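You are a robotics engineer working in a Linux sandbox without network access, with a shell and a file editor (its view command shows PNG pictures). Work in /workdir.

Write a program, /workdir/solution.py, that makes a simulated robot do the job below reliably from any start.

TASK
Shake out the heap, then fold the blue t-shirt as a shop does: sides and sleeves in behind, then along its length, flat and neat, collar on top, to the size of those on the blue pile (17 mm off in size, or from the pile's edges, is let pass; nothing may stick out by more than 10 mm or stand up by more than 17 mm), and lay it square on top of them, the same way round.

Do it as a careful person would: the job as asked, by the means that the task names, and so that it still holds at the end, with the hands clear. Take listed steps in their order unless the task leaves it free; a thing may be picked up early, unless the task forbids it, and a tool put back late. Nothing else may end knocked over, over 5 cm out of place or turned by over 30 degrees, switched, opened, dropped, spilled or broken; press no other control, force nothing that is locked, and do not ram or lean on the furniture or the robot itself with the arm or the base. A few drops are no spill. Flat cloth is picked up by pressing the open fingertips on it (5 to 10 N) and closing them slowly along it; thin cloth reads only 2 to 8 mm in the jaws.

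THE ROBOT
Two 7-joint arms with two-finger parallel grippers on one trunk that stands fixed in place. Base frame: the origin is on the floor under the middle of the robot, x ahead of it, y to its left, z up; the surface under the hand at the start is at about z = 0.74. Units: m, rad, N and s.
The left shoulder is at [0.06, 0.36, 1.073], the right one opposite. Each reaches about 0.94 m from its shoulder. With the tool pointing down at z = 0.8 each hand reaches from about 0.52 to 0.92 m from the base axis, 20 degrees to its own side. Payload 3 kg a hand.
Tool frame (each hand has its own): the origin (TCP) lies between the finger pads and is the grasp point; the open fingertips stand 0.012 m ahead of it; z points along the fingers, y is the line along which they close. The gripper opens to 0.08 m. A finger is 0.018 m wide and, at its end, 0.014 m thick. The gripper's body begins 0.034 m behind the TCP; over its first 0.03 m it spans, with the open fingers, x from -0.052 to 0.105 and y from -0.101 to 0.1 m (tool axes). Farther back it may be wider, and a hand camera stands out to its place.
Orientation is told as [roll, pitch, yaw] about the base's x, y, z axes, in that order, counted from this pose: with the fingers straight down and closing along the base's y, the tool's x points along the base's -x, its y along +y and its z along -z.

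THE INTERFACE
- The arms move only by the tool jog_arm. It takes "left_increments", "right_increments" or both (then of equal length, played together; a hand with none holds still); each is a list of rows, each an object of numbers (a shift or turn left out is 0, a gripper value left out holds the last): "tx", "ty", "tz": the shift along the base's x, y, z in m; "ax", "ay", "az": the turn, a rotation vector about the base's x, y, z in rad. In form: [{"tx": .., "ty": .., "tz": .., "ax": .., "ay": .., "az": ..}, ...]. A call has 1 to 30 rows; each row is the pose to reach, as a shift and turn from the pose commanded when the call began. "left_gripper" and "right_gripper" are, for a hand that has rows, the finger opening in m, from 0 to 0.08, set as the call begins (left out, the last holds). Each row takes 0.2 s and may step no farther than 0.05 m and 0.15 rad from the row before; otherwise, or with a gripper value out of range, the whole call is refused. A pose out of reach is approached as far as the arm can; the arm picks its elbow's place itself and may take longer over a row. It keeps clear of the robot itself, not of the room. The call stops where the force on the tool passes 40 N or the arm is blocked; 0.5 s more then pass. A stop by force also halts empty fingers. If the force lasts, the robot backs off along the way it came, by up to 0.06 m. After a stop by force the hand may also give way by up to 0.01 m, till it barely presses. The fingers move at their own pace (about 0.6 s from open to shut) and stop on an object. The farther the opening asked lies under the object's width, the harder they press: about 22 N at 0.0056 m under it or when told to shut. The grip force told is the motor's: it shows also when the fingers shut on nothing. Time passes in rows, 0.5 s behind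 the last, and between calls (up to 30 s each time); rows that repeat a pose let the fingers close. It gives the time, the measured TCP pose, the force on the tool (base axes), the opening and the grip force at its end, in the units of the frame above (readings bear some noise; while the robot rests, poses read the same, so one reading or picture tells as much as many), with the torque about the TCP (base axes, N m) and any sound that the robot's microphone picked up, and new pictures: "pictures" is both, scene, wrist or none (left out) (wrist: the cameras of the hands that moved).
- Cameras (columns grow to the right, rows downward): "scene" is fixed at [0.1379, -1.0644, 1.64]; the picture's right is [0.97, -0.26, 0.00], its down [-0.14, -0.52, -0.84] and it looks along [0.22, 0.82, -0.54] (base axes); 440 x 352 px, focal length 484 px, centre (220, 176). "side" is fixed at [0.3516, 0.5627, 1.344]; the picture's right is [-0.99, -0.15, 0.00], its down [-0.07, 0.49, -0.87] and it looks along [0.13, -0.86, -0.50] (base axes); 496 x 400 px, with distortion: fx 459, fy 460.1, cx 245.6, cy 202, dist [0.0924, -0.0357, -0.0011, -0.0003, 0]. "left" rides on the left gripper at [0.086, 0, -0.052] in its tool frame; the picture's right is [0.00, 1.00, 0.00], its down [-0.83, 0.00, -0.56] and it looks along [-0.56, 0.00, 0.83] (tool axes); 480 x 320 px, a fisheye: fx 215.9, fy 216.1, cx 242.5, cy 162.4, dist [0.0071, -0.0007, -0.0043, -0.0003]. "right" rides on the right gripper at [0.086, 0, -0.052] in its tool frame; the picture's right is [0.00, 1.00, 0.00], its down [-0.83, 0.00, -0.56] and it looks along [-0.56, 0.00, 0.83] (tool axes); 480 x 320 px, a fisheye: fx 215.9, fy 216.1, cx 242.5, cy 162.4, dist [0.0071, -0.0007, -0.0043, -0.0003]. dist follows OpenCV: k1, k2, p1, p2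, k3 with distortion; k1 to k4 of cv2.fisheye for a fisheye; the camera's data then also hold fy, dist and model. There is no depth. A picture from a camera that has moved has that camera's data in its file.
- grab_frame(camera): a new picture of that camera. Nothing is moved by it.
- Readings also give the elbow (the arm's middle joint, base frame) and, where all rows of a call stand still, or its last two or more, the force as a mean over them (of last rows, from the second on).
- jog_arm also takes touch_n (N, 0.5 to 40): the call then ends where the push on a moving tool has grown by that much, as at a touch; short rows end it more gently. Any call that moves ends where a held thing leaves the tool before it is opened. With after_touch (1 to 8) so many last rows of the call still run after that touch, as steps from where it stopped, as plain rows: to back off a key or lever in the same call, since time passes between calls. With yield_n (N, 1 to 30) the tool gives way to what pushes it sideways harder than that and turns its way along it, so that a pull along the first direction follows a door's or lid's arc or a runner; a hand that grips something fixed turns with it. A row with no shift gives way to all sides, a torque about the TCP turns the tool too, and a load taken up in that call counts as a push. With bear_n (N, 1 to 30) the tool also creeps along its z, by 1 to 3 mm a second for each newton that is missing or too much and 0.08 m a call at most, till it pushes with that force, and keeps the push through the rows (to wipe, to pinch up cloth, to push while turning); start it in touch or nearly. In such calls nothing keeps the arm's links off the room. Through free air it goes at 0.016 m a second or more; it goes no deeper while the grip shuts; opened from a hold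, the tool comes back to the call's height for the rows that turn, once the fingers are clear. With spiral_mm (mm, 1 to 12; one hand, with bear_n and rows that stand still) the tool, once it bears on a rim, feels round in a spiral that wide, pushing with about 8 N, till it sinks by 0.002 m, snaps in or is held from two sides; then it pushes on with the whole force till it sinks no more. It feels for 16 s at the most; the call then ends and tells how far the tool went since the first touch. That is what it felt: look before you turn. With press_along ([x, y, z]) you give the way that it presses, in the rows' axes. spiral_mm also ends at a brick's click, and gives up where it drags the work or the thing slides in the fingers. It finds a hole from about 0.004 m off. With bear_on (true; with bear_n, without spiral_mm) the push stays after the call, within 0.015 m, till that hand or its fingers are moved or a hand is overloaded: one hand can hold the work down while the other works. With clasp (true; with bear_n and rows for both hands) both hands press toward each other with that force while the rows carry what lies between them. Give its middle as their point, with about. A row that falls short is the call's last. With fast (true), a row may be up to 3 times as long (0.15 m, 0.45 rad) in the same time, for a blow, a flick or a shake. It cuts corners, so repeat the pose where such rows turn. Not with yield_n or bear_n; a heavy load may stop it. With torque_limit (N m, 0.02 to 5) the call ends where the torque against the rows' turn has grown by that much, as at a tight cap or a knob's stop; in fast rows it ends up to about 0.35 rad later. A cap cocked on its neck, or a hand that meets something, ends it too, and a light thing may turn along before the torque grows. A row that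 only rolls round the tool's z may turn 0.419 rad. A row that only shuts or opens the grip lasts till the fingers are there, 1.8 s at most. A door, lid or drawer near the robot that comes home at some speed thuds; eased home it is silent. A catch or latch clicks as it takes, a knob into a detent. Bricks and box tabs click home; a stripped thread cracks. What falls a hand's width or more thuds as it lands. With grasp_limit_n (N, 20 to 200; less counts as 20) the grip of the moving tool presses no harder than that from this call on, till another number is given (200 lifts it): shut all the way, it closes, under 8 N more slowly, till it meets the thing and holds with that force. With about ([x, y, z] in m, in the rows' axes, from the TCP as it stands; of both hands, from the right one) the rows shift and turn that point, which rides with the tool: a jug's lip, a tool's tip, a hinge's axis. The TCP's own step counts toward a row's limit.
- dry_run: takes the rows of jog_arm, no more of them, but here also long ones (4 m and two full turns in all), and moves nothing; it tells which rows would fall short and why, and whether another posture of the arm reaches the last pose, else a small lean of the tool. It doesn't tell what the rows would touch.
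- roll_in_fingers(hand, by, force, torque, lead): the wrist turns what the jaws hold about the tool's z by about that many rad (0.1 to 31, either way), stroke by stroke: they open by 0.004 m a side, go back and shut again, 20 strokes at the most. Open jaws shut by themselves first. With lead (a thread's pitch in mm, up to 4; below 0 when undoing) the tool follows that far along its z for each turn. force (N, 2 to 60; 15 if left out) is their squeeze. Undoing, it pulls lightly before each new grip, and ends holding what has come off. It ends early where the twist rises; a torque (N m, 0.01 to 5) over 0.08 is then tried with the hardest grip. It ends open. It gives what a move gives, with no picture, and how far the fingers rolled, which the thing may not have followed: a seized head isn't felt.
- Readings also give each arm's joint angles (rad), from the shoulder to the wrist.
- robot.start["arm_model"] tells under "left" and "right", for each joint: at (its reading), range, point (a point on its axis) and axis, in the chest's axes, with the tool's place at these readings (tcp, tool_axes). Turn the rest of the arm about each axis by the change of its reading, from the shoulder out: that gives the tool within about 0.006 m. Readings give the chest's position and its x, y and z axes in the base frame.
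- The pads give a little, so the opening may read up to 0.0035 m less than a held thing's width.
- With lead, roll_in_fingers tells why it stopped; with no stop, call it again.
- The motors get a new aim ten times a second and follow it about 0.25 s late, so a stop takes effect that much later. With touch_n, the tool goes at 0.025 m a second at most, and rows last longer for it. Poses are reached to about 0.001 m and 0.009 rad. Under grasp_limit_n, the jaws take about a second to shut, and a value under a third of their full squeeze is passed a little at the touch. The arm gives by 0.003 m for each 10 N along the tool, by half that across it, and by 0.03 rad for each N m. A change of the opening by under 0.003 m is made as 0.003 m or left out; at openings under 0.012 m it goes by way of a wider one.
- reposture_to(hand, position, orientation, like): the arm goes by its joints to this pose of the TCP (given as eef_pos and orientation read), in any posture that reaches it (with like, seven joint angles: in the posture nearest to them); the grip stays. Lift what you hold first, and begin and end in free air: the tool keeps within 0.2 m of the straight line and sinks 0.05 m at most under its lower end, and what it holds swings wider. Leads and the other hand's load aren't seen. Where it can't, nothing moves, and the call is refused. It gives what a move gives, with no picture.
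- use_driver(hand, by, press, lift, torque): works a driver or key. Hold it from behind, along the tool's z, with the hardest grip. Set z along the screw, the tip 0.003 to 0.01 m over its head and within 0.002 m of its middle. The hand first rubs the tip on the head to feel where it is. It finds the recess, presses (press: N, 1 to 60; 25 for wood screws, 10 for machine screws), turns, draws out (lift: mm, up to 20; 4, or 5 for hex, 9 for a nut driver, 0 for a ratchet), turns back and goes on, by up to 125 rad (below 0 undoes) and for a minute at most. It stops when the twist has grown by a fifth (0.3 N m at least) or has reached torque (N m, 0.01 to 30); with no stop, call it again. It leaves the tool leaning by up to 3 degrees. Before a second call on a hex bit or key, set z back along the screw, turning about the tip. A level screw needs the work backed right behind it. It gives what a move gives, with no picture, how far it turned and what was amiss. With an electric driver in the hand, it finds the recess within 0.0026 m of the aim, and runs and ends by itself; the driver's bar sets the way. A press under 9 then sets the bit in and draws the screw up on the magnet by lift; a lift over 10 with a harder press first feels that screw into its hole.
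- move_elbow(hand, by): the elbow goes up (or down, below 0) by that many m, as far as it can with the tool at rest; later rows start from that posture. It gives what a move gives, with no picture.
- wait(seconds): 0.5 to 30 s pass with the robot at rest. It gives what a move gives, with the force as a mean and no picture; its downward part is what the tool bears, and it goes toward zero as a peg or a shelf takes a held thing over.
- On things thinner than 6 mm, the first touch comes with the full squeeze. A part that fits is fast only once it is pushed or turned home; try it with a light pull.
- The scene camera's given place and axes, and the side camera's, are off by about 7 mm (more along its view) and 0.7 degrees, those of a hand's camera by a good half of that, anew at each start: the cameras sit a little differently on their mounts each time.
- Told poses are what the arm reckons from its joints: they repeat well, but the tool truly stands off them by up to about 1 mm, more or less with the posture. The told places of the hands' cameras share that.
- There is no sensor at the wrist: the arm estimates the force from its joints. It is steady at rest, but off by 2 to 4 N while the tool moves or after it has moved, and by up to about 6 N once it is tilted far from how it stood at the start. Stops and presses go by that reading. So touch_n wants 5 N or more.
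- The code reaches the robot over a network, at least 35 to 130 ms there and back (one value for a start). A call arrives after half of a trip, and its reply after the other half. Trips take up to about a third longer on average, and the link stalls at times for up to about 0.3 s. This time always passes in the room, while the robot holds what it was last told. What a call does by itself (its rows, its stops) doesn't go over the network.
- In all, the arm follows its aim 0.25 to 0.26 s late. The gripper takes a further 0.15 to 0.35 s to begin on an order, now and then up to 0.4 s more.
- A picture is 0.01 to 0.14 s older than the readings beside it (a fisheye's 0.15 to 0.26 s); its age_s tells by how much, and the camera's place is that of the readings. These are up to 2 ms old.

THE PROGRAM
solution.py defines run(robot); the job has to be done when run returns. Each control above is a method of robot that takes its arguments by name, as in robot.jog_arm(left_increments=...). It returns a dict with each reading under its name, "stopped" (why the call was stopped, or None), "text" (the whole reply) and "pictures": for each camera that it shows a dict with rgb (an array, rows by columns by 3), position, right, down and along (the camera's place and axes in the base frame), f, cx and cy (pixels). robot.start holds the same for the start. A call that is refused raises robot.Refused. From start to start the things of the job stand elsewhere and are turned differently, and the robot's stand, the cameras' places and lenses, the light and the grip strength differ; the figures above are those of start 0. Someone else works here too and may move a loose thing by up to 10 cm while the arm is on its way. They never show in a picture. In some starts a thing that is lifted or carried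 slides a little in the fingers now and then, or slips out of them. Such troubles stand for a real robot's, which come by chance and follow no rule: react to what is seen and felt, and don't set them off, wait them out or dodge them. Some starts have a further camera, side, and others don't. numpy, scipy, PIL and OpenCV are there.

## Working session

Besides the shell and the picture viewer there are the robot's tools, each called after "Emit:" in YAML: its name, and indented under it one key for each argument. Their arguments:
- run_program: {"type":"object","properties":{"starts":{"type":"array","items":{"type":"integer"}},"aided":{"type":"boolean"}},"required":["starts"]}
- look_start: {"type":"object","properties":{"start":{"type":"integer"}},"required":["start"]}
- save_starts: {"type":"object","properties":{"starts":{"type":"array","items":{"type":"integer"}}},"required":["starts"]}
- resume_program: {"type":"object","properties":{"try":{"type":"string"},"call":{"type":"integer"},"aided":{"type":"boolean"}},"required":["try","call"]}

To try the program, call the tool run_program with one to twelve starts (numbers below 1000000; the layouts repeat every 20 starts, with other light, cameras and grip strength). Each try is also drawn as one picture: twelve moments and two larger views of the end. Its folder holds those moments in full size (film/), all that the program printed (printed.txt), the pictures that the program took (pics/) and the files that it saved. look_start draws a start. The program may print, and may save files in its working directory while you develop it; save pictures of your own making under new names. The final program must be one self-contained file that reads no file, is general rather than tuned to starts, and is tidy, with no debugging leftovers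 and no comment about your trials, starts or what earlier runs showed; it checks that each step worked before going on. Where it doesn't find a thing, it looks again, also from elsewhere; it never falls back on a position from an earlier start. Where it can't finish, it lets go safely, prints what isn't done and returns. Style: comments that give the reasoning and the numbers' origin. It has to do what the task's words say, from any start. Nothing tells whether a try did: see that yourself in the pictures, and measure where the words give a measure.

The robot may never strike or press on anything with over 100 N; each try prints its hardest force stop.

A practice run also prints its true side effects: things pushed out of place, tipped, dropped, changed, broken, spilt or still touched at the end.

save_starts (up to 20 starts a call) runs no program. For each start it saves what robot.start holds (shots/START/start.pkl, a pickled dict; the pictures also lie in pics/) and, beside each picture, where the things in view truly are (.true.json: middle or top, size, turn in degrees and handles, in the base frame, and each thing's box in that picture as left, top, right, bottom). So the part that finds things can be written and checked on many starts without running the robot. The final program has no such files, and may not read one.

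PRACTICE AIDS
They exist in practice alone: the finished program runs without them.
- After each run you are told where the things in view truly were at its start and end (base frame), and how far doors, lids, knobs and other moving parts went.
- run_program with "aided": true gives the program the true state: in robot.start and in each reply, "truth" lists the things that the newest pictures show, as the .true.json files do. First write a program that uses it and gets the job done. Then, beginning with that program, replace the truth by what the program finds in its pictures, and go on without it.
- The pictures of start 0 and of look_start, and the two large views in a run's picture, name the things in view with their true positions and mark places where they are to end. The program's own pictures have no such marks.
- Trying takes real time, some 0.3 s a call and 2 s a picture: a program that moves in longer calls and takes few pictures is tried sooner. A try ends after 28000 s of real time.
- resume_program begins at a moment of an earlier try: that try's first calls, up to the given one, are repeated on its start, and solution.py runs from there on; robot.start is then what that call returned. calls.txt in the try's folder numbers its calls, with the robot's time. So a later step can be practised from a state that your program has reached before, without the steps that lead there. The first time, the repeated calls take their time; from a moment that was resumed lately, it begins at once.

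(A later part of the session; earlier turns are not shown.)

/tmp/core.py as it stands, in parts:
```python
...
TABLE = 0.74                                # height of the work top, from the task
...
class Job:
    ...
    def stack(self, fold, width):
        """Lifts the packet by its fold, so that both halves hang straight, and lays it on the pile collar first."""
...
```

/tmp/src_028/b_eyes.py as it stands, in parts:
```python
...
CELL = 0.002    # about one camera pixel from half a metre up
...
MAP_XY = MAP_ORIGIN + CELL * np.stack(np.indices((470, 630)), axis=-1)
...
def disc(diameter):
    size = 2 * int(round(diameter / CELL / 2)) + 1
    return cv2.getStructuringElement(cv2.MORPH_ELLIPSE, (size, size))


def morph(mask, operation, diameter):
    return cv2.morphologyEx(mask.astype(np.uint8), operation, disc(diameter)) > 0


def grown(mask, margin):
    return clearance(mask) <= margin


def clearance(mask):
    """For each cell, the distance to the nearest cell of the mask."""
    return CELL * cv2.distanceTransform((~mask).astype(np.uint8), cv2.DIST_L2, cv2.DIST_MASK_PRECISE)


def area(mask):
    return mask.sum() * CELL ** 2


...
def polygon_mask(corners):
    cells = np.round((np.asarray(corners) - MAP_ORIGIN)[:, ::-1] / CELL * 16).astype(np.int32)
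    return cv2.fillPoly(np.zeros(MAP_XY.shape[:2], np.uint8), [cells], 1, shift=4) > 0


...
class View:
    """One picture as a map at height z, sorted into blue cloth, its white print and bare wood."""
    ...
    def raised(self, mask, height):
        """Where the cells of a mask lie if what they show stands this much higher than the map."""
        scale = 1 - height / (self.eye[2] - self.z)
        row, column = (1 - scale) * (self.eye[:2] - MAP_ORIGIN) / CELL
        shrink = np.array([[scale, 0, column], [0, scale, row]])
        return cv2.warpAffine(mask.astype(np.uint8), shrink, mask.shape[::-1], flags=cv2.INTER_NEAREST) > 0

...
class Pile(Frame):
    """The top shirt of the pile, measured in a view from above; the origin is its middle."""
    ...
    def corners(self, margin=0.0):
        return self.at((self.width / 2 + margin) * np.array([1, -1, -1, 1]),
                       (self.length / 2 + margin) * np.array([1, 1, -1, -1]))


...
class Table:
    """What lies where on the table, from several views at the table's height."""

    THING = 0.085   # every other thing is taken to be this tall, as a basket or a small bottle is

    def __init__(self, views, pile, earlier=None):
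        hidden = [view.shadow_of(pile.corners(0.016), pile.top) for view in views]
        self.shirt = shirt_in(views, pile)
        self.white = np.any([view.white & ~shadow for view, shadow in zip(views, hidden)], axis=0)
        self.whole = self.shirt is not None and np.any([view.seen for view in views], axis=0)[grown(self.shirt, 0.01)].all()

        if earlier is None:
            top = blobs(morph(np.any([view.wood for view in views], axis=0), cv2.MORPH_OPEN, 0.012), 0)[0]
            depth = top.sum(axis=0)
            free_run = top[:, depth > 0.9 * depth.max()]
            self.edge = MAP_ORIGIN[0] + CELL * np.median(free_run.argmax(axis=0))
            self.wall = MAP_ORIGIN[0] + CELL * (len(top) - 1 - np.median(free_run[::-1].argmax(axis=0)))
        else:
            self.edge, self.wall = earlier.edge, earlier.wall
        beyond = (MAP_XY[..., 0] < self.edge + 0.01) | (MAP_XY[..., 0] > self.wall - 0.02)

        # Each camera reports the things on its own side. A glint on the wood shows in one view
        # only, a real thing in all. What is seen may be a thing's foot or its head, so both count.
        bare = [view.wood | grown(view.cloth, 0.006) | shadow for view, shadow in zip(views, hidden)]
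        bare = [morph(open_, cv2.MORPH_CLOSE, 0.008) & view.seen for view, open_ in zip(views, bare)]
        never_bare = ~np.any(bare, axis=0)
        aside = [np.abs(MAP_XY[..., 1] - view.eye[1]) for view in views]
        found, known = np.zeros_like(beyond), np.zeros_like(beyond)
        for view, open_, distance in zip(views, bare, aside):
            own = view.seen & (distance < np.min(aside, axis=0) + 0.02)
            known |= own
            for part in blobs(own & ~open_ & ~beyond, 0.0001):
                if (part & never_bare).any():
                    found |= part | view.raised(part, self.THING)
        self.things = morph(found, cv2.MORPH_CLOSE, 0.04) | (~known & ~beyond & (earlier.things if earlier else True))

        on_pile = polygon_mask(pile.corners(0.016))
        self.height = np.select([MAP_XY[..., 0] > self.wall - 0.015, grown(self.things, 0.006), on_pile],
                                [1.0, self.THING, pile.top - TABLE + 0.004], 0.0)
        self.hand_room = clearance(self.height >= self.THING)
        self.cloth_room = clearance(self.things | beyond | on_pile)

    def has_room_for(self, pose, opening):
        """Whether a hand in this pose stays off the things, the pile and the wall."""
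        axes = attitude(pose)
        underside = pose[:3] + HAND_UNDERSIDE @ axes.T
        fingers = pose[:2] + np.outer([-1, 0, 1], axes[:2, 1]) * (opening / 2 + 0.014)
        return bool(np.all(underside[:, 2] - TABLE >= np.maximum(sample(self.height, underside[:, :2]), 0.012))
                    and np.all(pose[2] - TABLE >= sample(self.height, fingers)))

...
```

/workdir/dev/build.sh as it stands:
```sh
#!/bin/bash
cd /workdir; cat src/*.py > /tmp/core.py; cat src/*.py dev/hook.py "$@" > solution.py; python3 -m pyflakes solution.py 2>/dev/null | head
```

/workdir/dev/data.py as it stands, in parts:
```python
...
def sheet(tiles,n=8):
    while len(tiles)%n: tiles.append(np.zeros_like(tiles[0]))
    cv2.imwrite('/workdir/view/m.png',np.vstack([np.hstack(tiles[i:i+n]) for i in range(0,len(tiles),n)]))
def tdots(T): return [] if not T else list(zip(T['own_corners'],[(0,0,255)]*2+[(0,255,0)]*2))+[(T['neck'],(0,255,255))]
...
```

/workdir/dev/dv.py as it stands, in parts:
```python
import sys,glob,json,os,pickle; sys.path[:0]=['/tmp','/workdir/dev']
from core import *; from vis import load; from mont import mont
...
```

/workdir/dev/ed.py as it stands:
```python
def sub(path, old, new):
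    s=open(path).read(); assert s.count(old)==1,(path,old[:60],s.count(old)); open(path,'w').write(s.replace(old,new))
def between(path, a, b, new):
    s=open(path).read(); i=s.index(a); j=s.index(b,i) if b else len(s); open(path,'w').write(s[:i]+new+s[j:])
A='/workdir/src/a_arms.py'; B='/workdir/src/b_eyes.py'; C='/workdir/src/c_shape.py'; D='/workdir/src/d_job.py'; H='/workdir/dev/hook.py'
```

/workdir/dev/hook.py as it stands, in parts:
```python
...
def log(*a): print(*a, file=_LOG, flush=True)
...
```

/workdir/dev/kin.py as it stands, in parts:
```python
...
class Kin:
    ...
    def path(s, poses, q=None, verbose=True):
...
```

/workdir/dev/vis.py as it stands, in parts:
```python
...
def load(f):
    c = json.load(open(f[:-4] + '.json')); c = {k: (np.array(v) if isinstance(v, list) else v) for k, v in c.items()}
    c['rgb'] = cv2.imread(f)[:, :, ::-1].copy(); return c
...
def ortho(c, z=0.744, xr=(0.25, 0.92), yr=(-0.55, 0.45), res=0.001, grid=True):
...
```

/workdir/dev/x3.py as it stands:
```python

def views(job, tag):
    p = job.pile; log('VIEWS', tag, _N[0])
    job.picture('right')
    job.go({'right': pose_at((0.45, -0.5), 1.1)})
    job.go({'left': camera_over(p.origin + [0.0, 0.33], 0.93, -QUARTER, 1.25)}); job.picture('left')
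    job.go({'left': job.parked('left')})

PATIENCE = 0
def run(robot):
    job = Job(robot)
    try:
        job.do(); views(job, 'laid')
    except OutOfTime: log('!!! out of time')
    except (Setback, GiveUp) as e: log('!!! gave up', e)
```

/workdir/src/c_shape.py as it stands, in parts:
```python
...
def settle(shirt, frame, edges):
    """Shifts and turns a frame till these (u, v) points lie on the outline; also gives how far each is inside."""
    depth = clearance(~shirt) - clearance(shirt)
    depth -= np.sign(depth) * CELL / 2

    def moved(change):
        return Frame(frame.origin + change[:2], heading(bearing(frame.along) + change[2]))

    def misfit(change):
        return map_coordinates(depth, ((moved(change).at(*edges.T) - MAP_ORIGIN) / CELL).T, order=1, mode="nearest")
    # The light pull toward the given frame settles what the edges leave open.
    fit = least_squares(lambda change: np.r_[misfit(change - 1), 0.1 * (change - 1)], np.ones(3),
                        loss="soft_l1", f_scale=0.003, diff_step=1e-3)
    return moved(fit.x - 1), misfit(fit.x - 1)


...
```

```bash
cd /workdir; cat dev/vis.py | head -30; ls runs/030_start27/pics | head -30; python3 - <<'E'
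import sys,glob; sys.path[:0]=['/tmp','/workdir/dev']
from dv import *
T=[]
for s in (20,21,22,23,24,27,30,31):
    f=sorted(glob.glob(f'/workdir/runs/030_start{s}/map_*.npz'))[0]; z=np.load(f); im=z['im'].copy()
    im[z['things']]=im[z['things']]*0.5+np.array([0,0,120]); im=im[::-1,::-1].copy(); cv2.putText(im,f'{s} mid {float(z["middle"]):.3f}',(5,20),0,0.6,(0,255,255),2); T.append(cv2.resize(im,None,fx=0.78,fy=0.78,interpolation=cv2.INTER_AREA))
cv2.imwrite('/workdir/view/m.png',np.vstack([np.hstack(T[:4]),np.hstack(T[4:])]))
E
```

```text
import json, numpy as np, cv2
def load(f):
    c = json.load(open(f[:-4] + '.json')); c = {k: (np.array(v) if isinstance(v, list) else v) for k, v in c.items()}
    c['rgb'] = cv2.imread(f)[:, :, ::-1].copy(); return c
def project(c, P):
    d = np.asarray(P, float) - c['position']; x, y, z = d @ c['right'], d @ c['down'], d @ c['along']
    if c.get('model') == 'fisheye':
        r = np.hypot(x, y) + 1e-12; t = np.arctan2(r, z); k = c['dist']; t2 = t * t
        s = t * (1 + t2 * (k[0] + t2 * (k[1] + t2 * (k[2] + t2 * k[3])))) / r
        u, v = x * s, y * s
    else:
        u, v = x / z, y / z
        if 'dist' in c:
            k = c['dist']; r2 = u * u + v * v; f = 1 + k[0] * r2 + k[1] * r2 * r2; u, v = u * f, v * f
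    return np.stack([c['f'] * u + c['cx'], c.get('fy', c['f']) * v + c['cy']], -1)
def ortho(c, z=0.744, xr=(0.25, 0.92), yr=(-0.55, 0.45), res=0.001, grid=True):
    xs = np.arange(xr[1], xr[0], -res); ys = np.arange(yr[1], yr[0], -res)
    X, Y = np.meshgrid(xs, ys, indexing='ij'); uv = project(c, np.stack([X, Y, np.full_like(X, z)], -1)).astype(np.float32)
    im = cv2.remap(c['rgb'], uv[..., 0], uv[..., 1], cv2.INTER_CUBIC)[:, :, ::-1].copy()
    if grid:
        for x in np.arange(np.ceil(xr[0] * 10) / 10, xr[1], 0.1):
            for y in np.arange(np.ceil(yr[0] * 10) / 10, yr[1], 0.1):
                cv2.drawMarker(im, (int(round((yr[1] - y) / res)), int(round((xr[1] - x) / res))), (0, 255, 255), cv2.MARKER_CROSS, 5)
            cv2.putText(im, '%.1f' % x, (0, int((xr[1] - x) / res)), 0, 0.4, (0, 255, 255))
        for y in np.arange(np.ceil(yr[0] * 10) / 10, yr[1], 0.1): cv2.putText(im, '%.1f' % y, (int((yr[1] - y) / res), 10), 0, 0.4, (0, 255, 255))
    return im
000_left.json
000_left.png
000_right.json
000_right.png
000_scene.json
000_scene.png
000_side.json
000_side.png
002_right.json
002_right.png
004_right.json
004_right.png
007_right.json
007_right.png
009_right.json
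009_right.png
011_right.json
011_right.png
016_left.json
016_left.png
019_left.json
019_left.png
021_left.json
021_left.png
025_right.json
025_right.png
029_left.json
029_left.png
030_right.json
030_right.png
```

View /workdir/view/m.png

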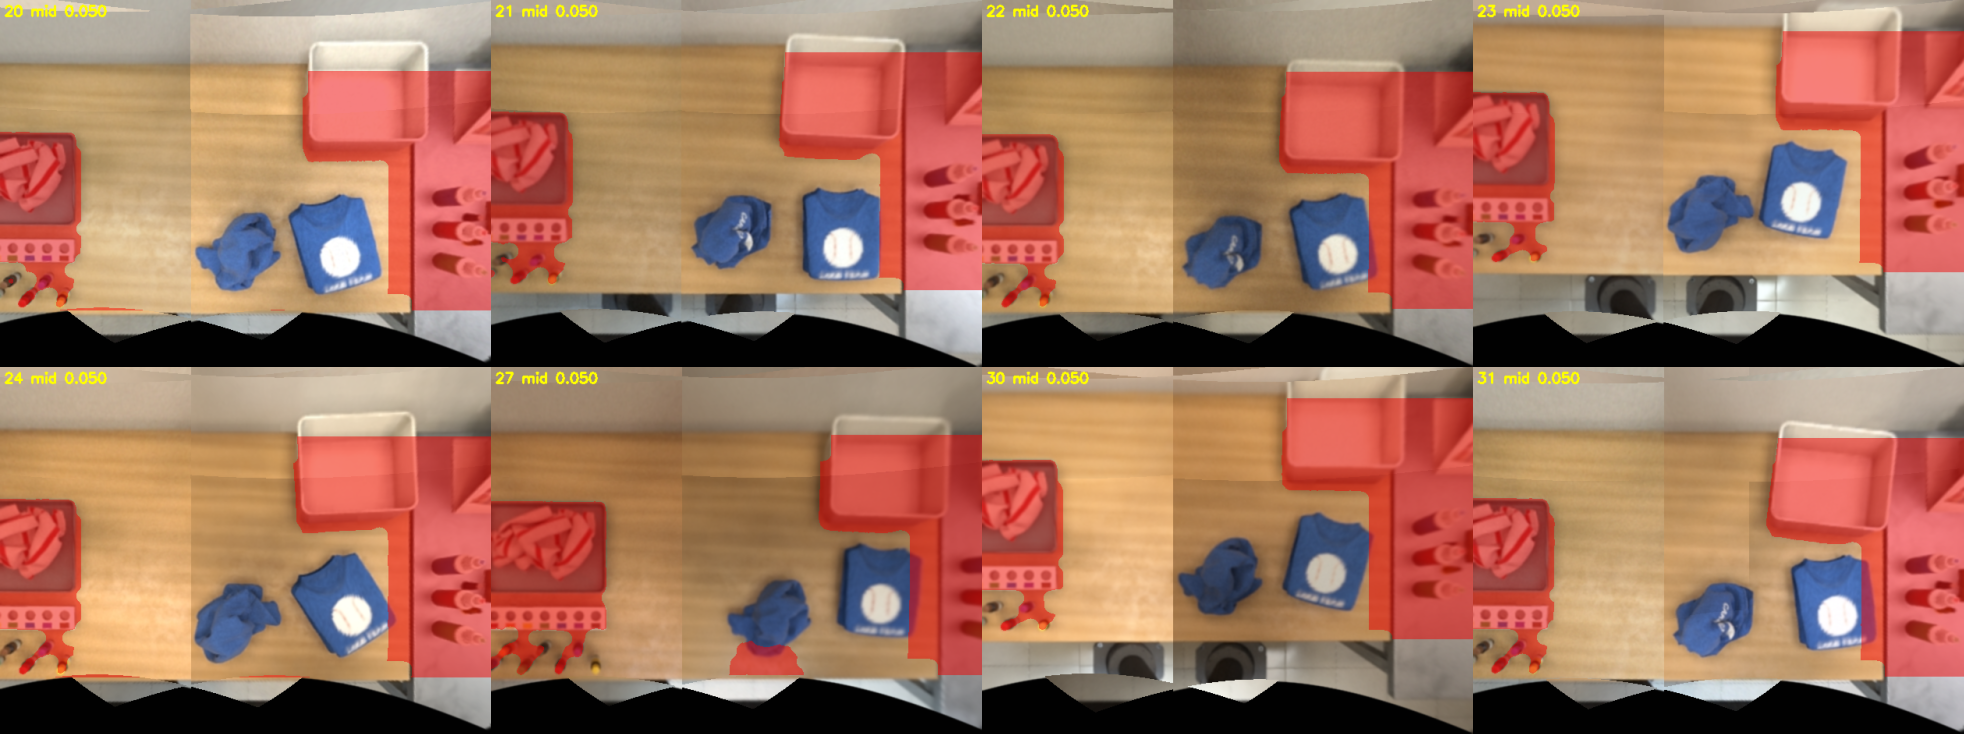

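```bash
cd /workdir; sed -n '/>>> fold_length/,/>>> stack/p' runs/030_start24/log.txt | grep -v ' Q \|folded blue' | cut -c1-420;  sed -n '/>>> fold_length/,/>>> stack/p' runs/030_start21/log.txt | grep -v ' Q \|folded blue' | cut -c1-420; cat > dev/raw.py <<'E'
# raw.py run_start x0 x1 y0 y1 z file... : ortho views of single pictures
import sys; sys.path[:0]=['/tmp','/workdir/dev']
from vis import *
T=[]
xr=tuple(map(float,sys.argv[1:3])); yr=tuple(map(float,sys.argv[3:5])); z=float(sys.argv[5])
for f in sys.argv[6:]:
    d,n=f.split(':'); c=load(f'/workdir/runs/{d}/pics/{n}.png'); im=ortho(c,z,xr,yr,res=(yr[1]-yr[0])/480); im=(255*(im/255)**0.75).astype(np.uint8); cv2.putText(im,f,(30,30),0,0.5,(0,0,0)); T.append(im)
n=4
while len(T)%n and len(T)>n: T.append(T[0]*0)
cv2.imwrite('/workdir/view/m.png',np.vstack([np.hstack(T[i:i+n]) for i in range(0,len(T),n)]))
E
ls runs/030_start24/pics | grep png | tail -14 | tr '\n' ' '
```

```text
>>> fold_length at call 162 t=292.7
[163] go<approach<press  t=295.3 real=2236 L[0.345, 0.087, 0.93, -1.457, 0.014, -0.1] w=0.0399 F=[-0.3, -2.0, -0.3] R[0.363, -0.063, 0.93, 1.682, -0.015, 0.097] w=0.0399 F=[0.2, 0.7, -3.2] 
[164] press<pinch<pinch_across  t=297.4 real=2243 L[0.346, 0.087, 0.764, -1.457, 0.009, -0.099] w=0.0399 F=[1.6, -0.5, 0.6] R[0.362, -0.062, 0.764, 1.683, -0.009, 0.099] w=0.0399 F=[-0.7, 1.4, -0.5] 
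[165] press<pinch<pinch_across  t=298.8 real=2254 L[0.346, 0.086, 0.758, -1.457, 0.009, -0.101] w=0.0399 F=[0.7, -1.1, 2.0] R[0.363, -0.06, 0.757, 1.682, -0.006, 0.099] w=0.0399 F=[-0.5, 0.0, 5.6] 
[166] pinch<pinch_across<fold_length  t=304.3 real=2368 L[0.346, 0.086, 0.756, -1.461, 0.014, -0.1] w=0.0042 F=[0.3, -0.7, 7.0] R[0.363, -0.06, 0.756, 1.679, -0.002, 0.105] w=0.0046 F=[-1.1, -1.1, 7.3] 
[167] arc<fold_length<do  t=308.2 real=2453 L[0.686, 0.125, 0.777, -1.462, 0.021, -0.233] w=0.0042 F=[-0.4, -1.7, 0.9] R[0.703, -0.024, 0.777, 1.683, -0.035, 0.235] w=0.0046 F=[-1.8, 0.1, 0.2] 
[168] release<fold_length<do  t=309.6 real=2485 L[0.686, 0.126, 0.776, -1.46, 0.018, -0.241] w=0.03 F=[0.1, -1.2, -0.4] R[0.702, -0.024, 0.777, 1.683, -0.036, 0.234] w=0.0296 F=[-1.7, -0.5, -0.2] 
[169] release<fold_length<do  t=311.7 real=2517 L[0.706, 0.127, 0.847, -1.46, 0.018, -0.242] w=0.03 F=[0.6, -0.5, 1.8] R[0.722, -0.022, 0.847, 1.683, -0.035, 0.235] w=0.0296 F=[0.5, 0.4, -1.9] 
[170] rise<go<look  t=312.5 real=2528 L[0.707, 0.128, 0.928, -1.458, 0.017, -0.239] w=0.03 F=[1.1, -0.4, -0.9] R[0.723, -0.024, 0.928, 1.683, -0.039, 0.232] w=0.0296 F=[-2.2, -1.5, -1.1] 
[171] go<look<inspect_packet  t=314.5 real=2531 L[0.558, 0.26, 1.147, -0.006, -0.311, 0.007] w=0.0798 F=[0.3, -1.1, -0.5] R[0.559, -0.179, 1.147, 0.0, -0.309, -0.002] w=0.0798 F=[0.4, -0.6, -2.2] 
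[172] straighten_elbow<look<inspect_packet reposture_to t=315.9 real=2532 L[0.558, 0.26, 1.146, -0.006, -0.314, 0.007] w=0.0798 F=[0.4, -0.7, -0.1] 
[173] snap left picture<look<inspect_packet
   TRUTH {"name": "blue t-shirt", "centre": [0.638, 0.043, 0.755], "corners": [[0.534, 0.121, 0.759], [0.573, -0.062, 0.745], [0.748, -0.009, 0.779], [0.724, 0.137, 0.754]], "top_z": 0.783, "own_corners": [[0.701, 0.061, 0.754], [0.677, -0.005, 0.746], [0.677, 0.096, 0.758], [0.656, 0.0, 0.745]], "lies_open": 0.26, "neck": [0.743, 0.077, 0.743]}
[174] snap right picture<look<inspect_packet
   TRUTH {"name": "blue t-shirt", "centre": [0.638, 0.043, 0.755], "corners": [[0.534, 0.121, 0.759], [0.573, -0.062, 0.745], [0.748, -0.009, 0.779], [0.724, 0.137, 0.754]], "top_z": 0.783, "own_corners": [[0.701, 0.061, 0.754], [0.677, -0.005, 0.746], [0.677, 0.096, 0.758], [0.656, 0.0, 0.745]], "lies_open": 0.26, "neck": [0.743, 0.077, 0.743]}
[175] go<look<inspect_packet  t=317.6 real=2538 L[0.58, 0.26, 1.169, -0.002, 0.009, 0.002] w=0.0798 F=[1.1, -1.1, 0.2] R[0.58, -0.179, 1.17, 0.004, 0.005, -0.002] w=0.0798 F=[-0.5, 0.9, -0.1] 
[176] snap left picture<look<inspect_packet
   TRUTH {"name": "blue t-shirt", "centre": [0.638, 0.043, 0.755], "corners": [[0.534, 0.121, 0.759], [0.573, -0.062, 0.745], [0.748, -0.009, 0.779], [0.724, 0.137, 0.754]], "top_z": 0.783, "own_corners": [[0.701, 0.061, 0.754], [0.677, -0.005, 0.746], [0.677, 0.096, 0.758], [0.656, 0.0, 0.745]], "lies_open": 0.26, "neck": [0.743, 0.077, 0.743]}
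[177] snap right picture<look<inspect_packet
   TRUTH {"name": "blue t-shirt", "centre": [0.638, 0.043, 0.755], "corners": [[0.534, 0.121, 0.759], [0.573, -0.062, 0.745], [0.748, -0.009, 0.779], [0.724, 0.137, 0.754]], "top_z": 0.783, "own_corners": [[0.701, 0.061, 0.754], [0.677, -0.005, 0.746], [0.677, 0.096, 0.758], [0.656, 0.0, 0.745]], "lies_open": 0.26, "neck": [0.743, 0.077, 0.743]}
=== look at call 177 area=0.0370
    PACKET [-101, 99, -2, 217]
    FOLD [550, 19] 10.9 width 196 at v [15, 189]
>>> stack at call 177 t=317.6
>>> fold_length at call 193 t=332.0
[194] go<approach<press  t=334.5 real=2670 L[0.408, 0.118, 0.93, -1.574, -0.0, -0.103] w=0.04 F=[-1.2, 0.1, 0.5] R[0.408, -0.033, 0.929, 1.565, 0.001, 0.105] w=0.04 F=[-0.3, 0.6, 1.1] 
[195] press<pinch<pinch_across  t=336.1 real=2673 L[0.409, 0.117, 0.764, -1.573, -0.0, -0.094] w=0.04 F=[-2.5, -1.4, 1.1] R[0.408, -0.033, 0.765, 1.565, -0.003, 0.096] w=0.04 F=[0.5, 0.0, -0.4] 
[196] press<pinch<pinch_across  t=337.5 real=2682 L[0.409, 0.118, 0.76, -1.573, -0.0, -0.096] w=0.04 F=[-1.0, 0.0, 1.4] R[0.409, -0.032, 0.756, 1.566, 0.002, 0.096] w=0.0398 F=[-1.5, 0.5, 6.0] 
[197] pinch<pinch_across<fold_length  t=340.5 real=2707 L[0.409, 0.116, 0.757, -1.572, 0.005, -0.1] w=0.0036 F=[-1.0, -0.4, 7.8] R[0.409, -0.031, 0.756, 1.562, 0.004, 0.103] w=0.0044 F=[0.3, 1.8, 6.9] 
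[198] arc<fold_length<do  t=344.3 real=2739 L[0.753, 0.117, 0.779, -1.576, 0.001, -0.238] w=0.0036 F=[-2.1, -1.0, 3.2] R[0.752, -0.034, 0.777, 1.574, -0.001, 0.234] w=0.0044 F=[0.7, 1.0, 0.1] 
[199] release<fold_length<do  t=349.9 real=2786 L[0.753, 0.117, 0.778, -1.576, -0.001, -0.238] w=0.0296 F=[-0.8, 0.6, 3.2] R[0.753, -0.034, 0.777, 1.574, -0.003, 0.234] w=0.0304 F=[0.8, 0.3, -0.4] 
[200] release<fold_length<do  t=352.5 real=2804 L[0.773, 0.117, 0.847, -1.575, -0.008, -0.239] w=0.0296 F=[-0.9, -1.6, 0.4] R[0.773, -0.035, 0.847, 1.574, -0.005, 0.234] w=0.0296 F=[1.5, -0.1, 1.3] 
[201] rise<go<look  t=353.3 real=2807 L[0.774, 0.117, 0.927, -1.572, -0.012, -0.238] w=0.0296 F=[-1.0, 1.7, -1.0] R[0.773, -0.035, 0.927, 1.574, -0.008, 0.231] w=0.0296 F=[0.6, 0.0, -2.3] 
[202] go<look<inspect_packet  t=356.1 real=2809 L[0.595, 0.265, 1.148, -0.003, -0.316, 0.008] w=0.08 F=[-2.0, -0.5, 0.2] R[0.595, -0.174, 1.147, -0.001, -0.309, -0.004] w=0.0798 F=[0.2, 1.9, 0.2] 
[203] snap left picture<look<inspect_packet
   TRUTH {"name": "blue t-shirt", "centre": [0.699, 0.044, 0.755], "corners": [[0.605, 0.133, 0.76], [0.603, -0.045, 0.758], [0.788, -0.036, 0.747], [0.79, 0.127, 0.749]], "top_z": 0.799, "own_corners": [[0.76, 0.066, 0.745], [0.746, 0.008, 0.753], [0.736, 0.074, 0.76], [0.736, 0.007, 0.744]], "lies_open": 0.24, "neck": [0.738, 0.05, 0.779]}
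[204] snap right picture<look<inspect_packet
   TRUTH {"name": "blue t-shirt", "centre": [0.699, 0.044, 0.755], "corners": [[0.605, 0.133, 0.76], [0.603, -0.045, 0.758], [0.788, -0.036, 0.747], [0.79, 0.127, 0.749]], "top_z": 0.799, "own_corners": [[0.76, 0.066, 0.745], [0.746, 0.008, 0.753], [0.736, 0.074, 0.76], [0.736, 0.007, 0.744]], "lies_open": 0.24, "neck": [0.738, 0.05, 0.779]}
[205] go<look<inspect_packet  t=357.9 real=2814 L[0.617, 0.264, 1.168, -0.004, 0.005, 0.002] w=0.08 F=[-2.6, -1.4, 0.7] R[0.616, -0.175, 1.169, -0.002, 0.004, 0.001] w=0.0798 F=[0.6, 0.3, 0.0] 
[206] snap left picture<look<inspect_packet
   TRUTH {"name": "blue t-shirt", "centre": [0.699, 0.044, 0.755], "corners": [[0.605, 0.133, 0.76], [0.603, -0.045, 0.758], [0.788, -0.036, 0.747], [0.79, 0.127, 0.749]], "top_z": 0.799, "own_corners": [[0.76, 0.066, 0.745], [0.746, 0.008, 0.753], [0.736, 0.074, 0.76], [0.736, 0.007, 0.744]], "lies_open": 0.24, "neck": [0.738, 0.05, 0.779]}
[207] snap right picture<look<inspect_packet
   TRUTH {"name": "blue t-shirt", "centre": [0.699, 0.044, 0.755], "corners": [[0.605, 0.133, 0.76], [0.603, -0.045, 0.758], [0.788, -0.036, 0.747], [0.79, 0.127, 0.749]], "top_z": 0.799, "own_corners": [[0.76, 0.066, 0.745], [0.746, 0.008, 0.753], [0.736, 0.074, 0.76], [0.736, 0.007, 0.744]], "lies_open": 0.24, "neck": [0.738, 0.05, 0.779]}
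=== look at call 207 area=0.0346
    PACKET [-94, 92, -1, 204]
    FOLD [603, 39] 0.4 width 183 at v [3, 190]
>>> stack at call 207 t=357.9
174_right.png 183_left.png 184_right.png 195_left.png 196_right.png 209_left.png 210_right.png 212_left.png 213_right.png 215_right.png 223_right.png 229_right.png 230_right.png 234_left.png 
```

```bash
cd /workdir; python3 dev/raw.py 0.27 0.8 -0.17 0.25 0.75 030_start24:195_left 030_start24:196_right 030_start24:209_left 030_start24:210_right
```

```text
(no output)
```

View /workdir/view/m.png

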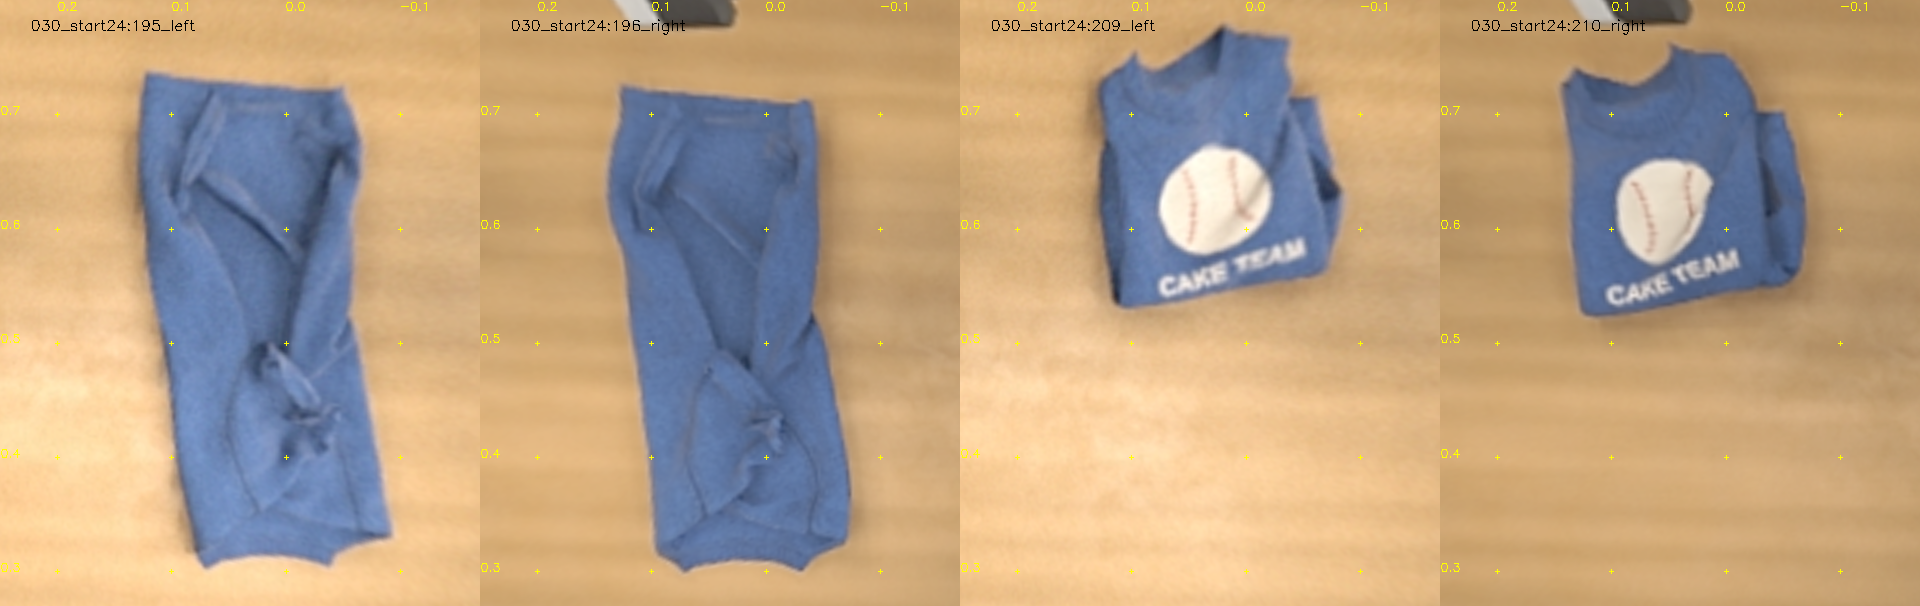

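```bash
cd /workdir; cp -r src /tmp/src_030; cat dev/ed.py; cat >> dev/data.py <<'E'
E
cat > dev/looks.py <<'E'
"""Rebuilds the views of each look from the saved pictures."""
import sys,glob,re,json; sys.path[:0]=['/tmp','/workdir/dev']
from dv import *
def looks(run):
    d='/workdir/runs/'+run; pics=[p for p in sorted(glob.glob(d+'/pics/*.png')) if not os.path.basename(p).startswith('000')]
    k=0; cur=[]; err=None; pile=None; T=None
    for l in open(d+'/log.txt'):
        if ' snap ' in l:
            hand=l.split()[2]; assert hand in pics[k],(l,pics[k])
            if 'picture<look' in l: cur.append((hand,pics[k]))
            k+=1
        elif 'TRUTH' in l:
            o=json.loads(l.split('TRUTH')[1])
            if o['name']=='blue t-shirt': T=o
        elif ' ERROR ' in l: err={h:np.array(e) for h,e in json.loads(l.split('ERROR')[1]).items()}
        elif ' PILE ' in l:
            pile=Pile.__new__(Pile); vars(pile).update({a:np.array(v) if isinstance(v,list) else v for a,v in json.loads(l.split('PILE')[1]).items()})
        elif l.startswith('=== look'):
            c=cur; yield int(l.split()[4]),(lambda z=TABLE+0.003,c=c:[View(load(p),err[h],z) for h,p in c]),pile,T; cur=[]
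E
python3 - <<'E'
import sys; sys.path.insert(0,'/workdir/dev')
from ed import *
s=open('/workdir/src/b_eyes.py').read()
i=s.index("        beyond = (MAP_XY[..., 0] < self.edge + 0.01)"); j=s.index("    def has_room_for")
s=s[:i]+'''        beyond = (MAP_XY[..., 0] < self.edge + 0.01) | (MAP_XY[..., 0] > self.wall - 0.02)

        # Nothing stands on a line of sight that ends on bare table or cloth; what such lines leave,
        # level by level, are the things. A glint on the wood shows in one view only, and drops out.
        bare = [morph(view.wood | grown(view.cloth, 0.006) | shadow | beyond, cv2.MORPH_CLOSE, 0.008) & view.seen
                for view, shadow in zip(views, hidden)]
        taken = (earlier.things > 0 if earlier else True) & ~beyond
        self.things = np.zeros(beyond.shape)
        for level in np.arange(0, self.TALL, 0.01):
            seen = np.any([view.raised(view.seen, level) for view in views], axis=0)
            free = np.any([view.raised(open_, level) for view, open_ in zip(views, bare)], axis=0)
            taken = morph(np.where(seen, ~free, taken), cv2.MORPH_OPEN, 0.006)
            self.things[taken] = level + 0.01

        on_pile = polygon_mask(pile.corners(0.012))
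        height = cv2.dilate(cv2.morphologyEx(self.things, cv2.MORPH_CLOSE, disc(0.04)), disc(0.016))
        height = np.maximum(height, on_pile * (pile.top - TABLE + 0.004))
        self.height = np.where(MAP_XY[..., 0] > self.wall - 0.015, 1.0, height)
        self.hand_room = distance_outside(self.height > 0.046)      # the gripper's body is that high in a pinch
        self.cloth_room = distance_outside((self.height > 0) | beyond)

'''+s[j:]
s=s.replace("    THING = 0.085   # every other thing is taken to be this tall, as a basket or a small bottle is","    TALL = 0.085    # a basket or a small bottle; no hand comes that low unless it is to take hold")
s=s.replace('''def area(mask):''','''def distance_outside(mask):
    """For each cell, the distance to the mask's edge; below 0 inside."""
    distance = clearance(mask) - clearance(~mask)
    return distance - np.sign(distance) * CELL / 2


def area(mask):''')
open('/workdir/src/b_eyes.py','w').write(s)
s=open('/workdir/src/c_shape.py').read()
s=s.replace('''    depth = clearance(~shirt) - clearance(shirt)
    depth -= np.sign(depth) * CELL / 2
''','''    depth = -distance_outside(shirt)
''')
open('/workdir/src/c_shape.py','w').write(s)
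E
dev/build.sh dev/x3.py
cat > dev/t_carve.py <<'E'
from looks import *
import time
tiles=[]
for a in sys.argv[1:]:
    run,n=a.split(':'); T=None
    for k,(c,V,pile,_) in enumerate(looks(run)):
        V=V(); t=time.process_time(); T=Table(V,pile,T); t=time.process_time()-t
        if k in map(int,n.split(',')):
            near=np.argmin([np.abs(MAP_XY[...,1]-v.eye[1])+9*~v.seen+1e-3*i for i,v in enumerate(V)],axis=0)
            im=np.clip(np.take_along_axis(np.stack([v.colour for v in V]),near[None,...,None],0)[0],0,255)[...,::-1].copy()
            h=T.height; col=cv2.applyColorMap((np.clip(h/0.09,0,1)*255).astype(np.uint8),cv2.COLORMAP_JET); m=(h>0)&(h<1); im[m]=0.5*im[m]+0.5*col[m]
            im=im.astype(np.uint8)[::-1,::-1].copy(); cv2.putText(im,f'{run} {c} {t:.2f}s',(5,20),0,0.6,(0,255,255),2); tiles.append(cv2.resize(im,None,fx=0.78,fy=0.78,interpolation=cv2.INTER_AREA))
        if k>=max(map(int,n.split(','))): break
while len(tiles)%4: tiles.append(tiles[0]*0)
cv2.imwrite('/workdir/view/m.png',np.vstack([np.hstack(tiles[i:i+4]) for i in range(0,len(tiles),4)]))
E
cd dev; python3 t_carve.py 030_start{20,21,22,23,24,27,30,31}:0,2
```

```text
def sub(path, old, new):
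    s=open(path).read(); assert s.count(old)==1,(path,old[:60],s.count(old)); open(path,'w').write(s.replace(old,new))
def between(path, a, b, new):
    s=open(path).read(); i=s.index(a); j=s.index(b,i) if b else len(s); open(path,'w').write(s[:i]+new+s[j:])
A='/workdir/src/a_arms.py'; B='/workdir/src/b_eyes.py'; C='/workdir/src/c_shape.py'; D='/workdir/src/d_job.py'; H='/workdir/dev/hook.py'
```

View /workdir/view/m.png

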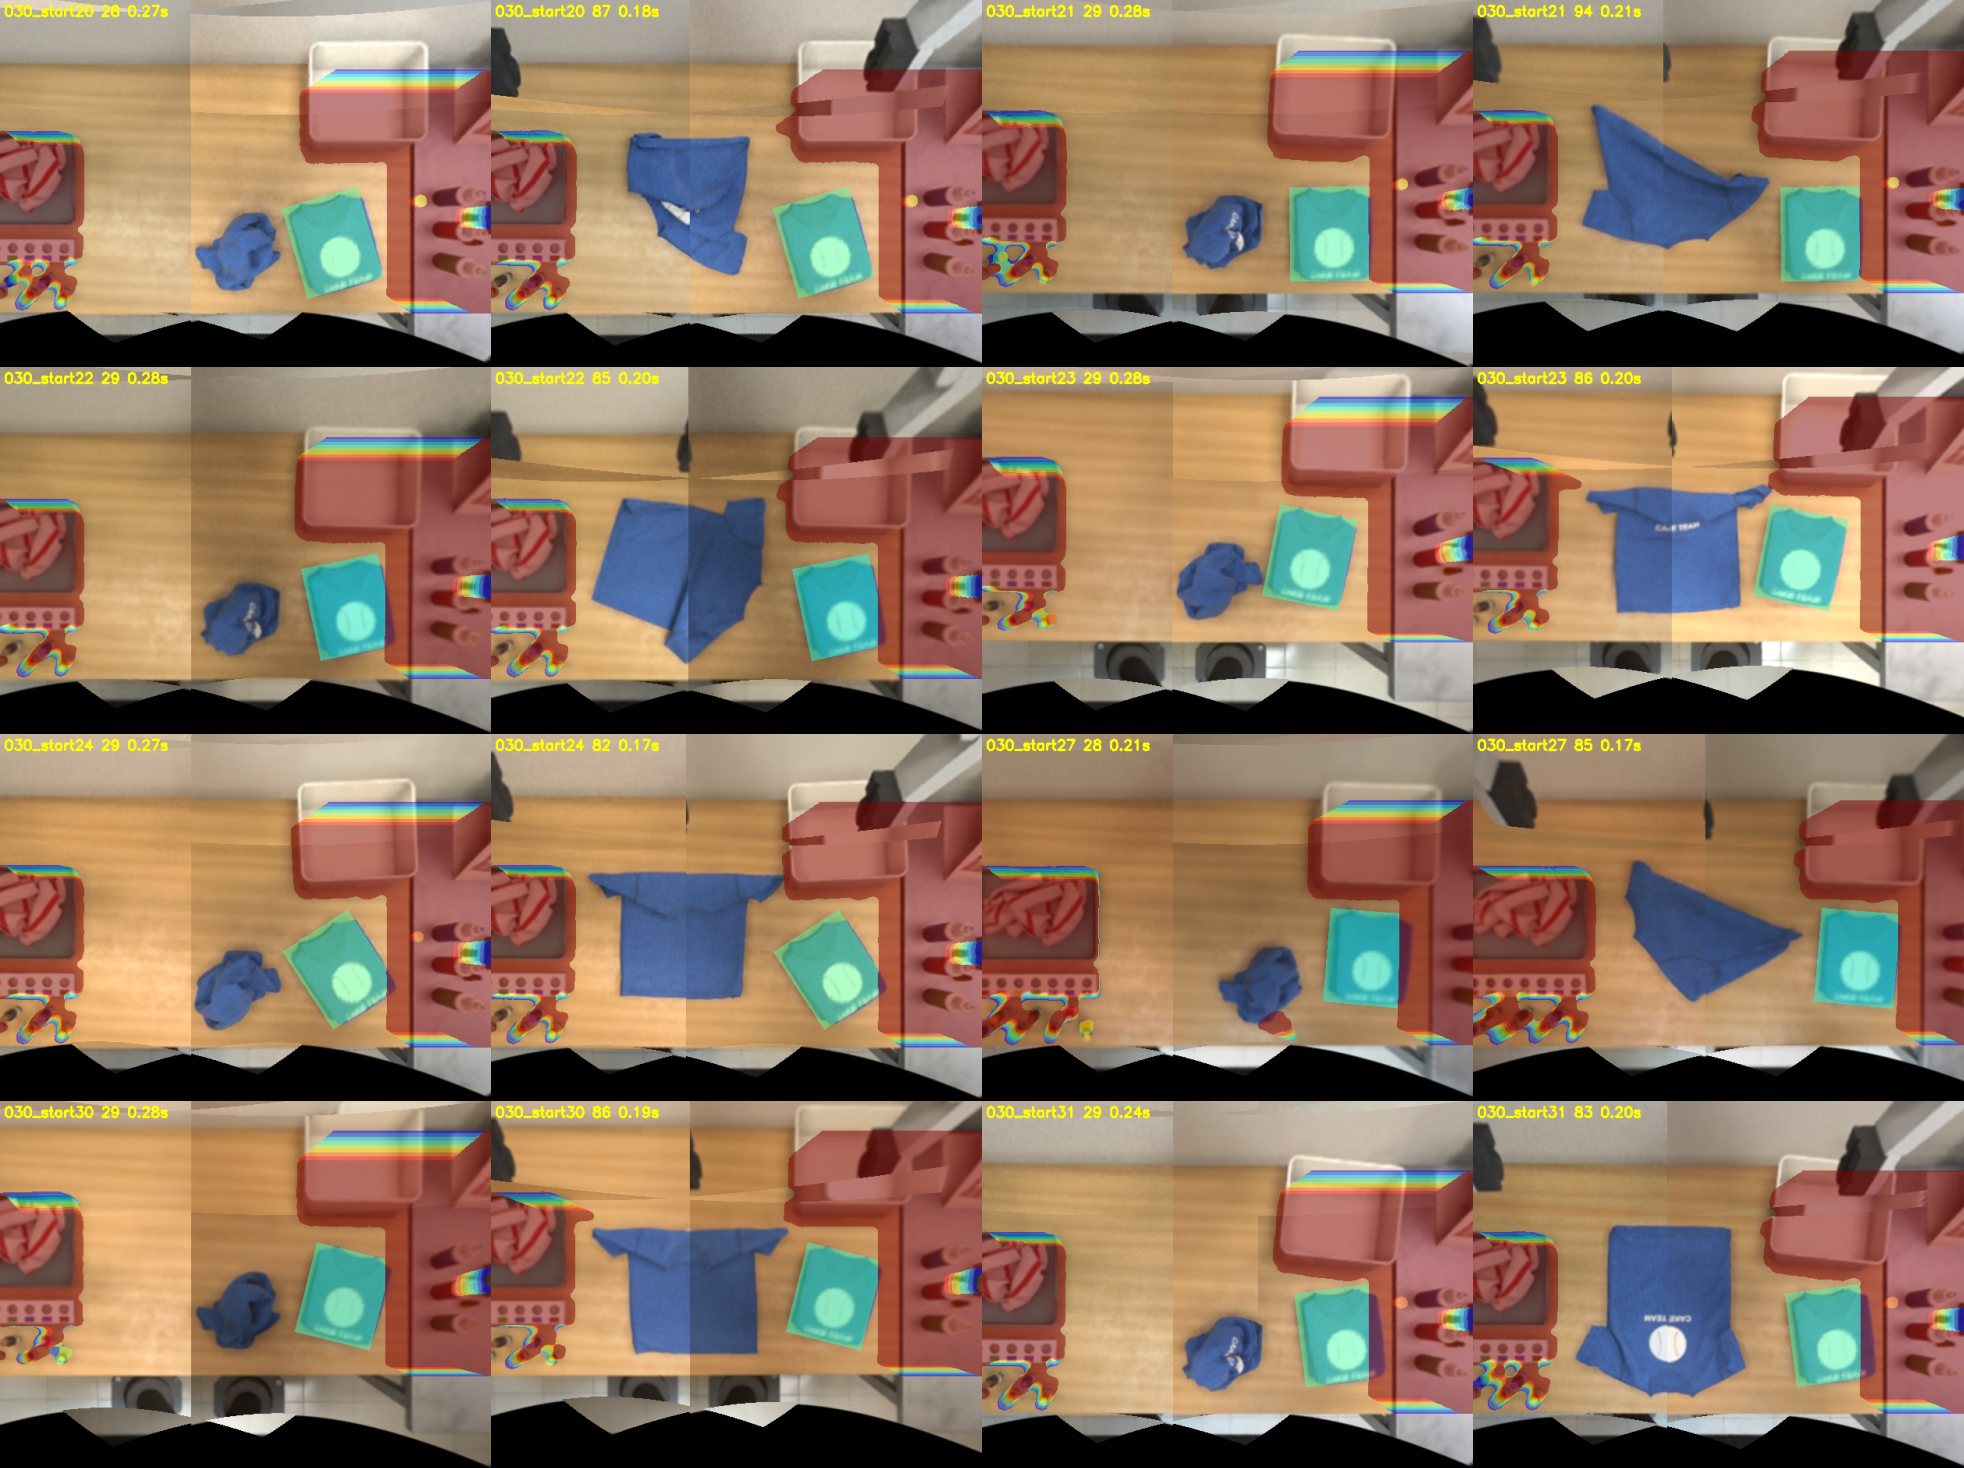

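```bash
cd /workdir; python3 - <<'E'
import sys; sys.path.insert(0,'/workdir/dev')
from ed import *
between(B,"        # Nothing stands on a line of sight","    def has_room_for",'''        # Nothing stands on a line of sight that ends on bare table or cloth; what such lines leave,
        # level by level, are the things. A glint on the wood shows in one view only, and drops out.
        # Each camera reports the things on its own side, where they hide least.
        aside = [np.abs(MAP_XY[..., 1] - view.eye[1]) for view in views]
        own = [view.seen & ~beyond & (distance < np.min(aside, axis=0) + 0.02) for view, distance in zip(views, aside)]
        bare = [view.seen & morph(view.wood | grown(view.cloth, 0.006) | shadow, cv2.MORPH_CLOSE, 0.008)
                for view, shadow in zip(views, hidden)]
        taken = (earlier.things if earlier else True) & ~beyond
        self.things = np.zeros_like(beyond)
        for level in np.arange(0, self.TALL, 0.01):
            seen, free = (np.any([view.raised(mask, level) for view, mask in zip(views, masks)], axis=0)
                          for masks in (own, bare))
            taken = morph((seen | taken) & ~free, cv2.MORPH_OPEN, 0.006)
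            self.things |= taken

        things, on_pile = grown(morph(self.things, cv2.MORPH_CLOSE, 0.04), 0.006), polygon_mask(pile.corners(0.012))
        self.height = np.select([MAP_XY[..., 0] > self.wall - 0.015, things, on_pile],
                                [1.0, self.TALL, pile.top - TABLE + 0.004], 0.0)
        self.hand_room = distance_outside(self.height >= self.TALL)
        self.cloth_room = distance_outside((self.height > 0) | beyond)

''')
sub(B,"    TALL = 0.085    # a basket or a small bottle; no hand comes that low unless it is to take hold","    TALL = 0.085    # every other thing is taken to be this tall, as a basket or a small bottle is")
E
dev/build.sh dev/x3.py; cd dev;  python3 t_carve.py 030_start{20,21,22,23,24,27,30,31}:0,2
```

```text
(no output)
```

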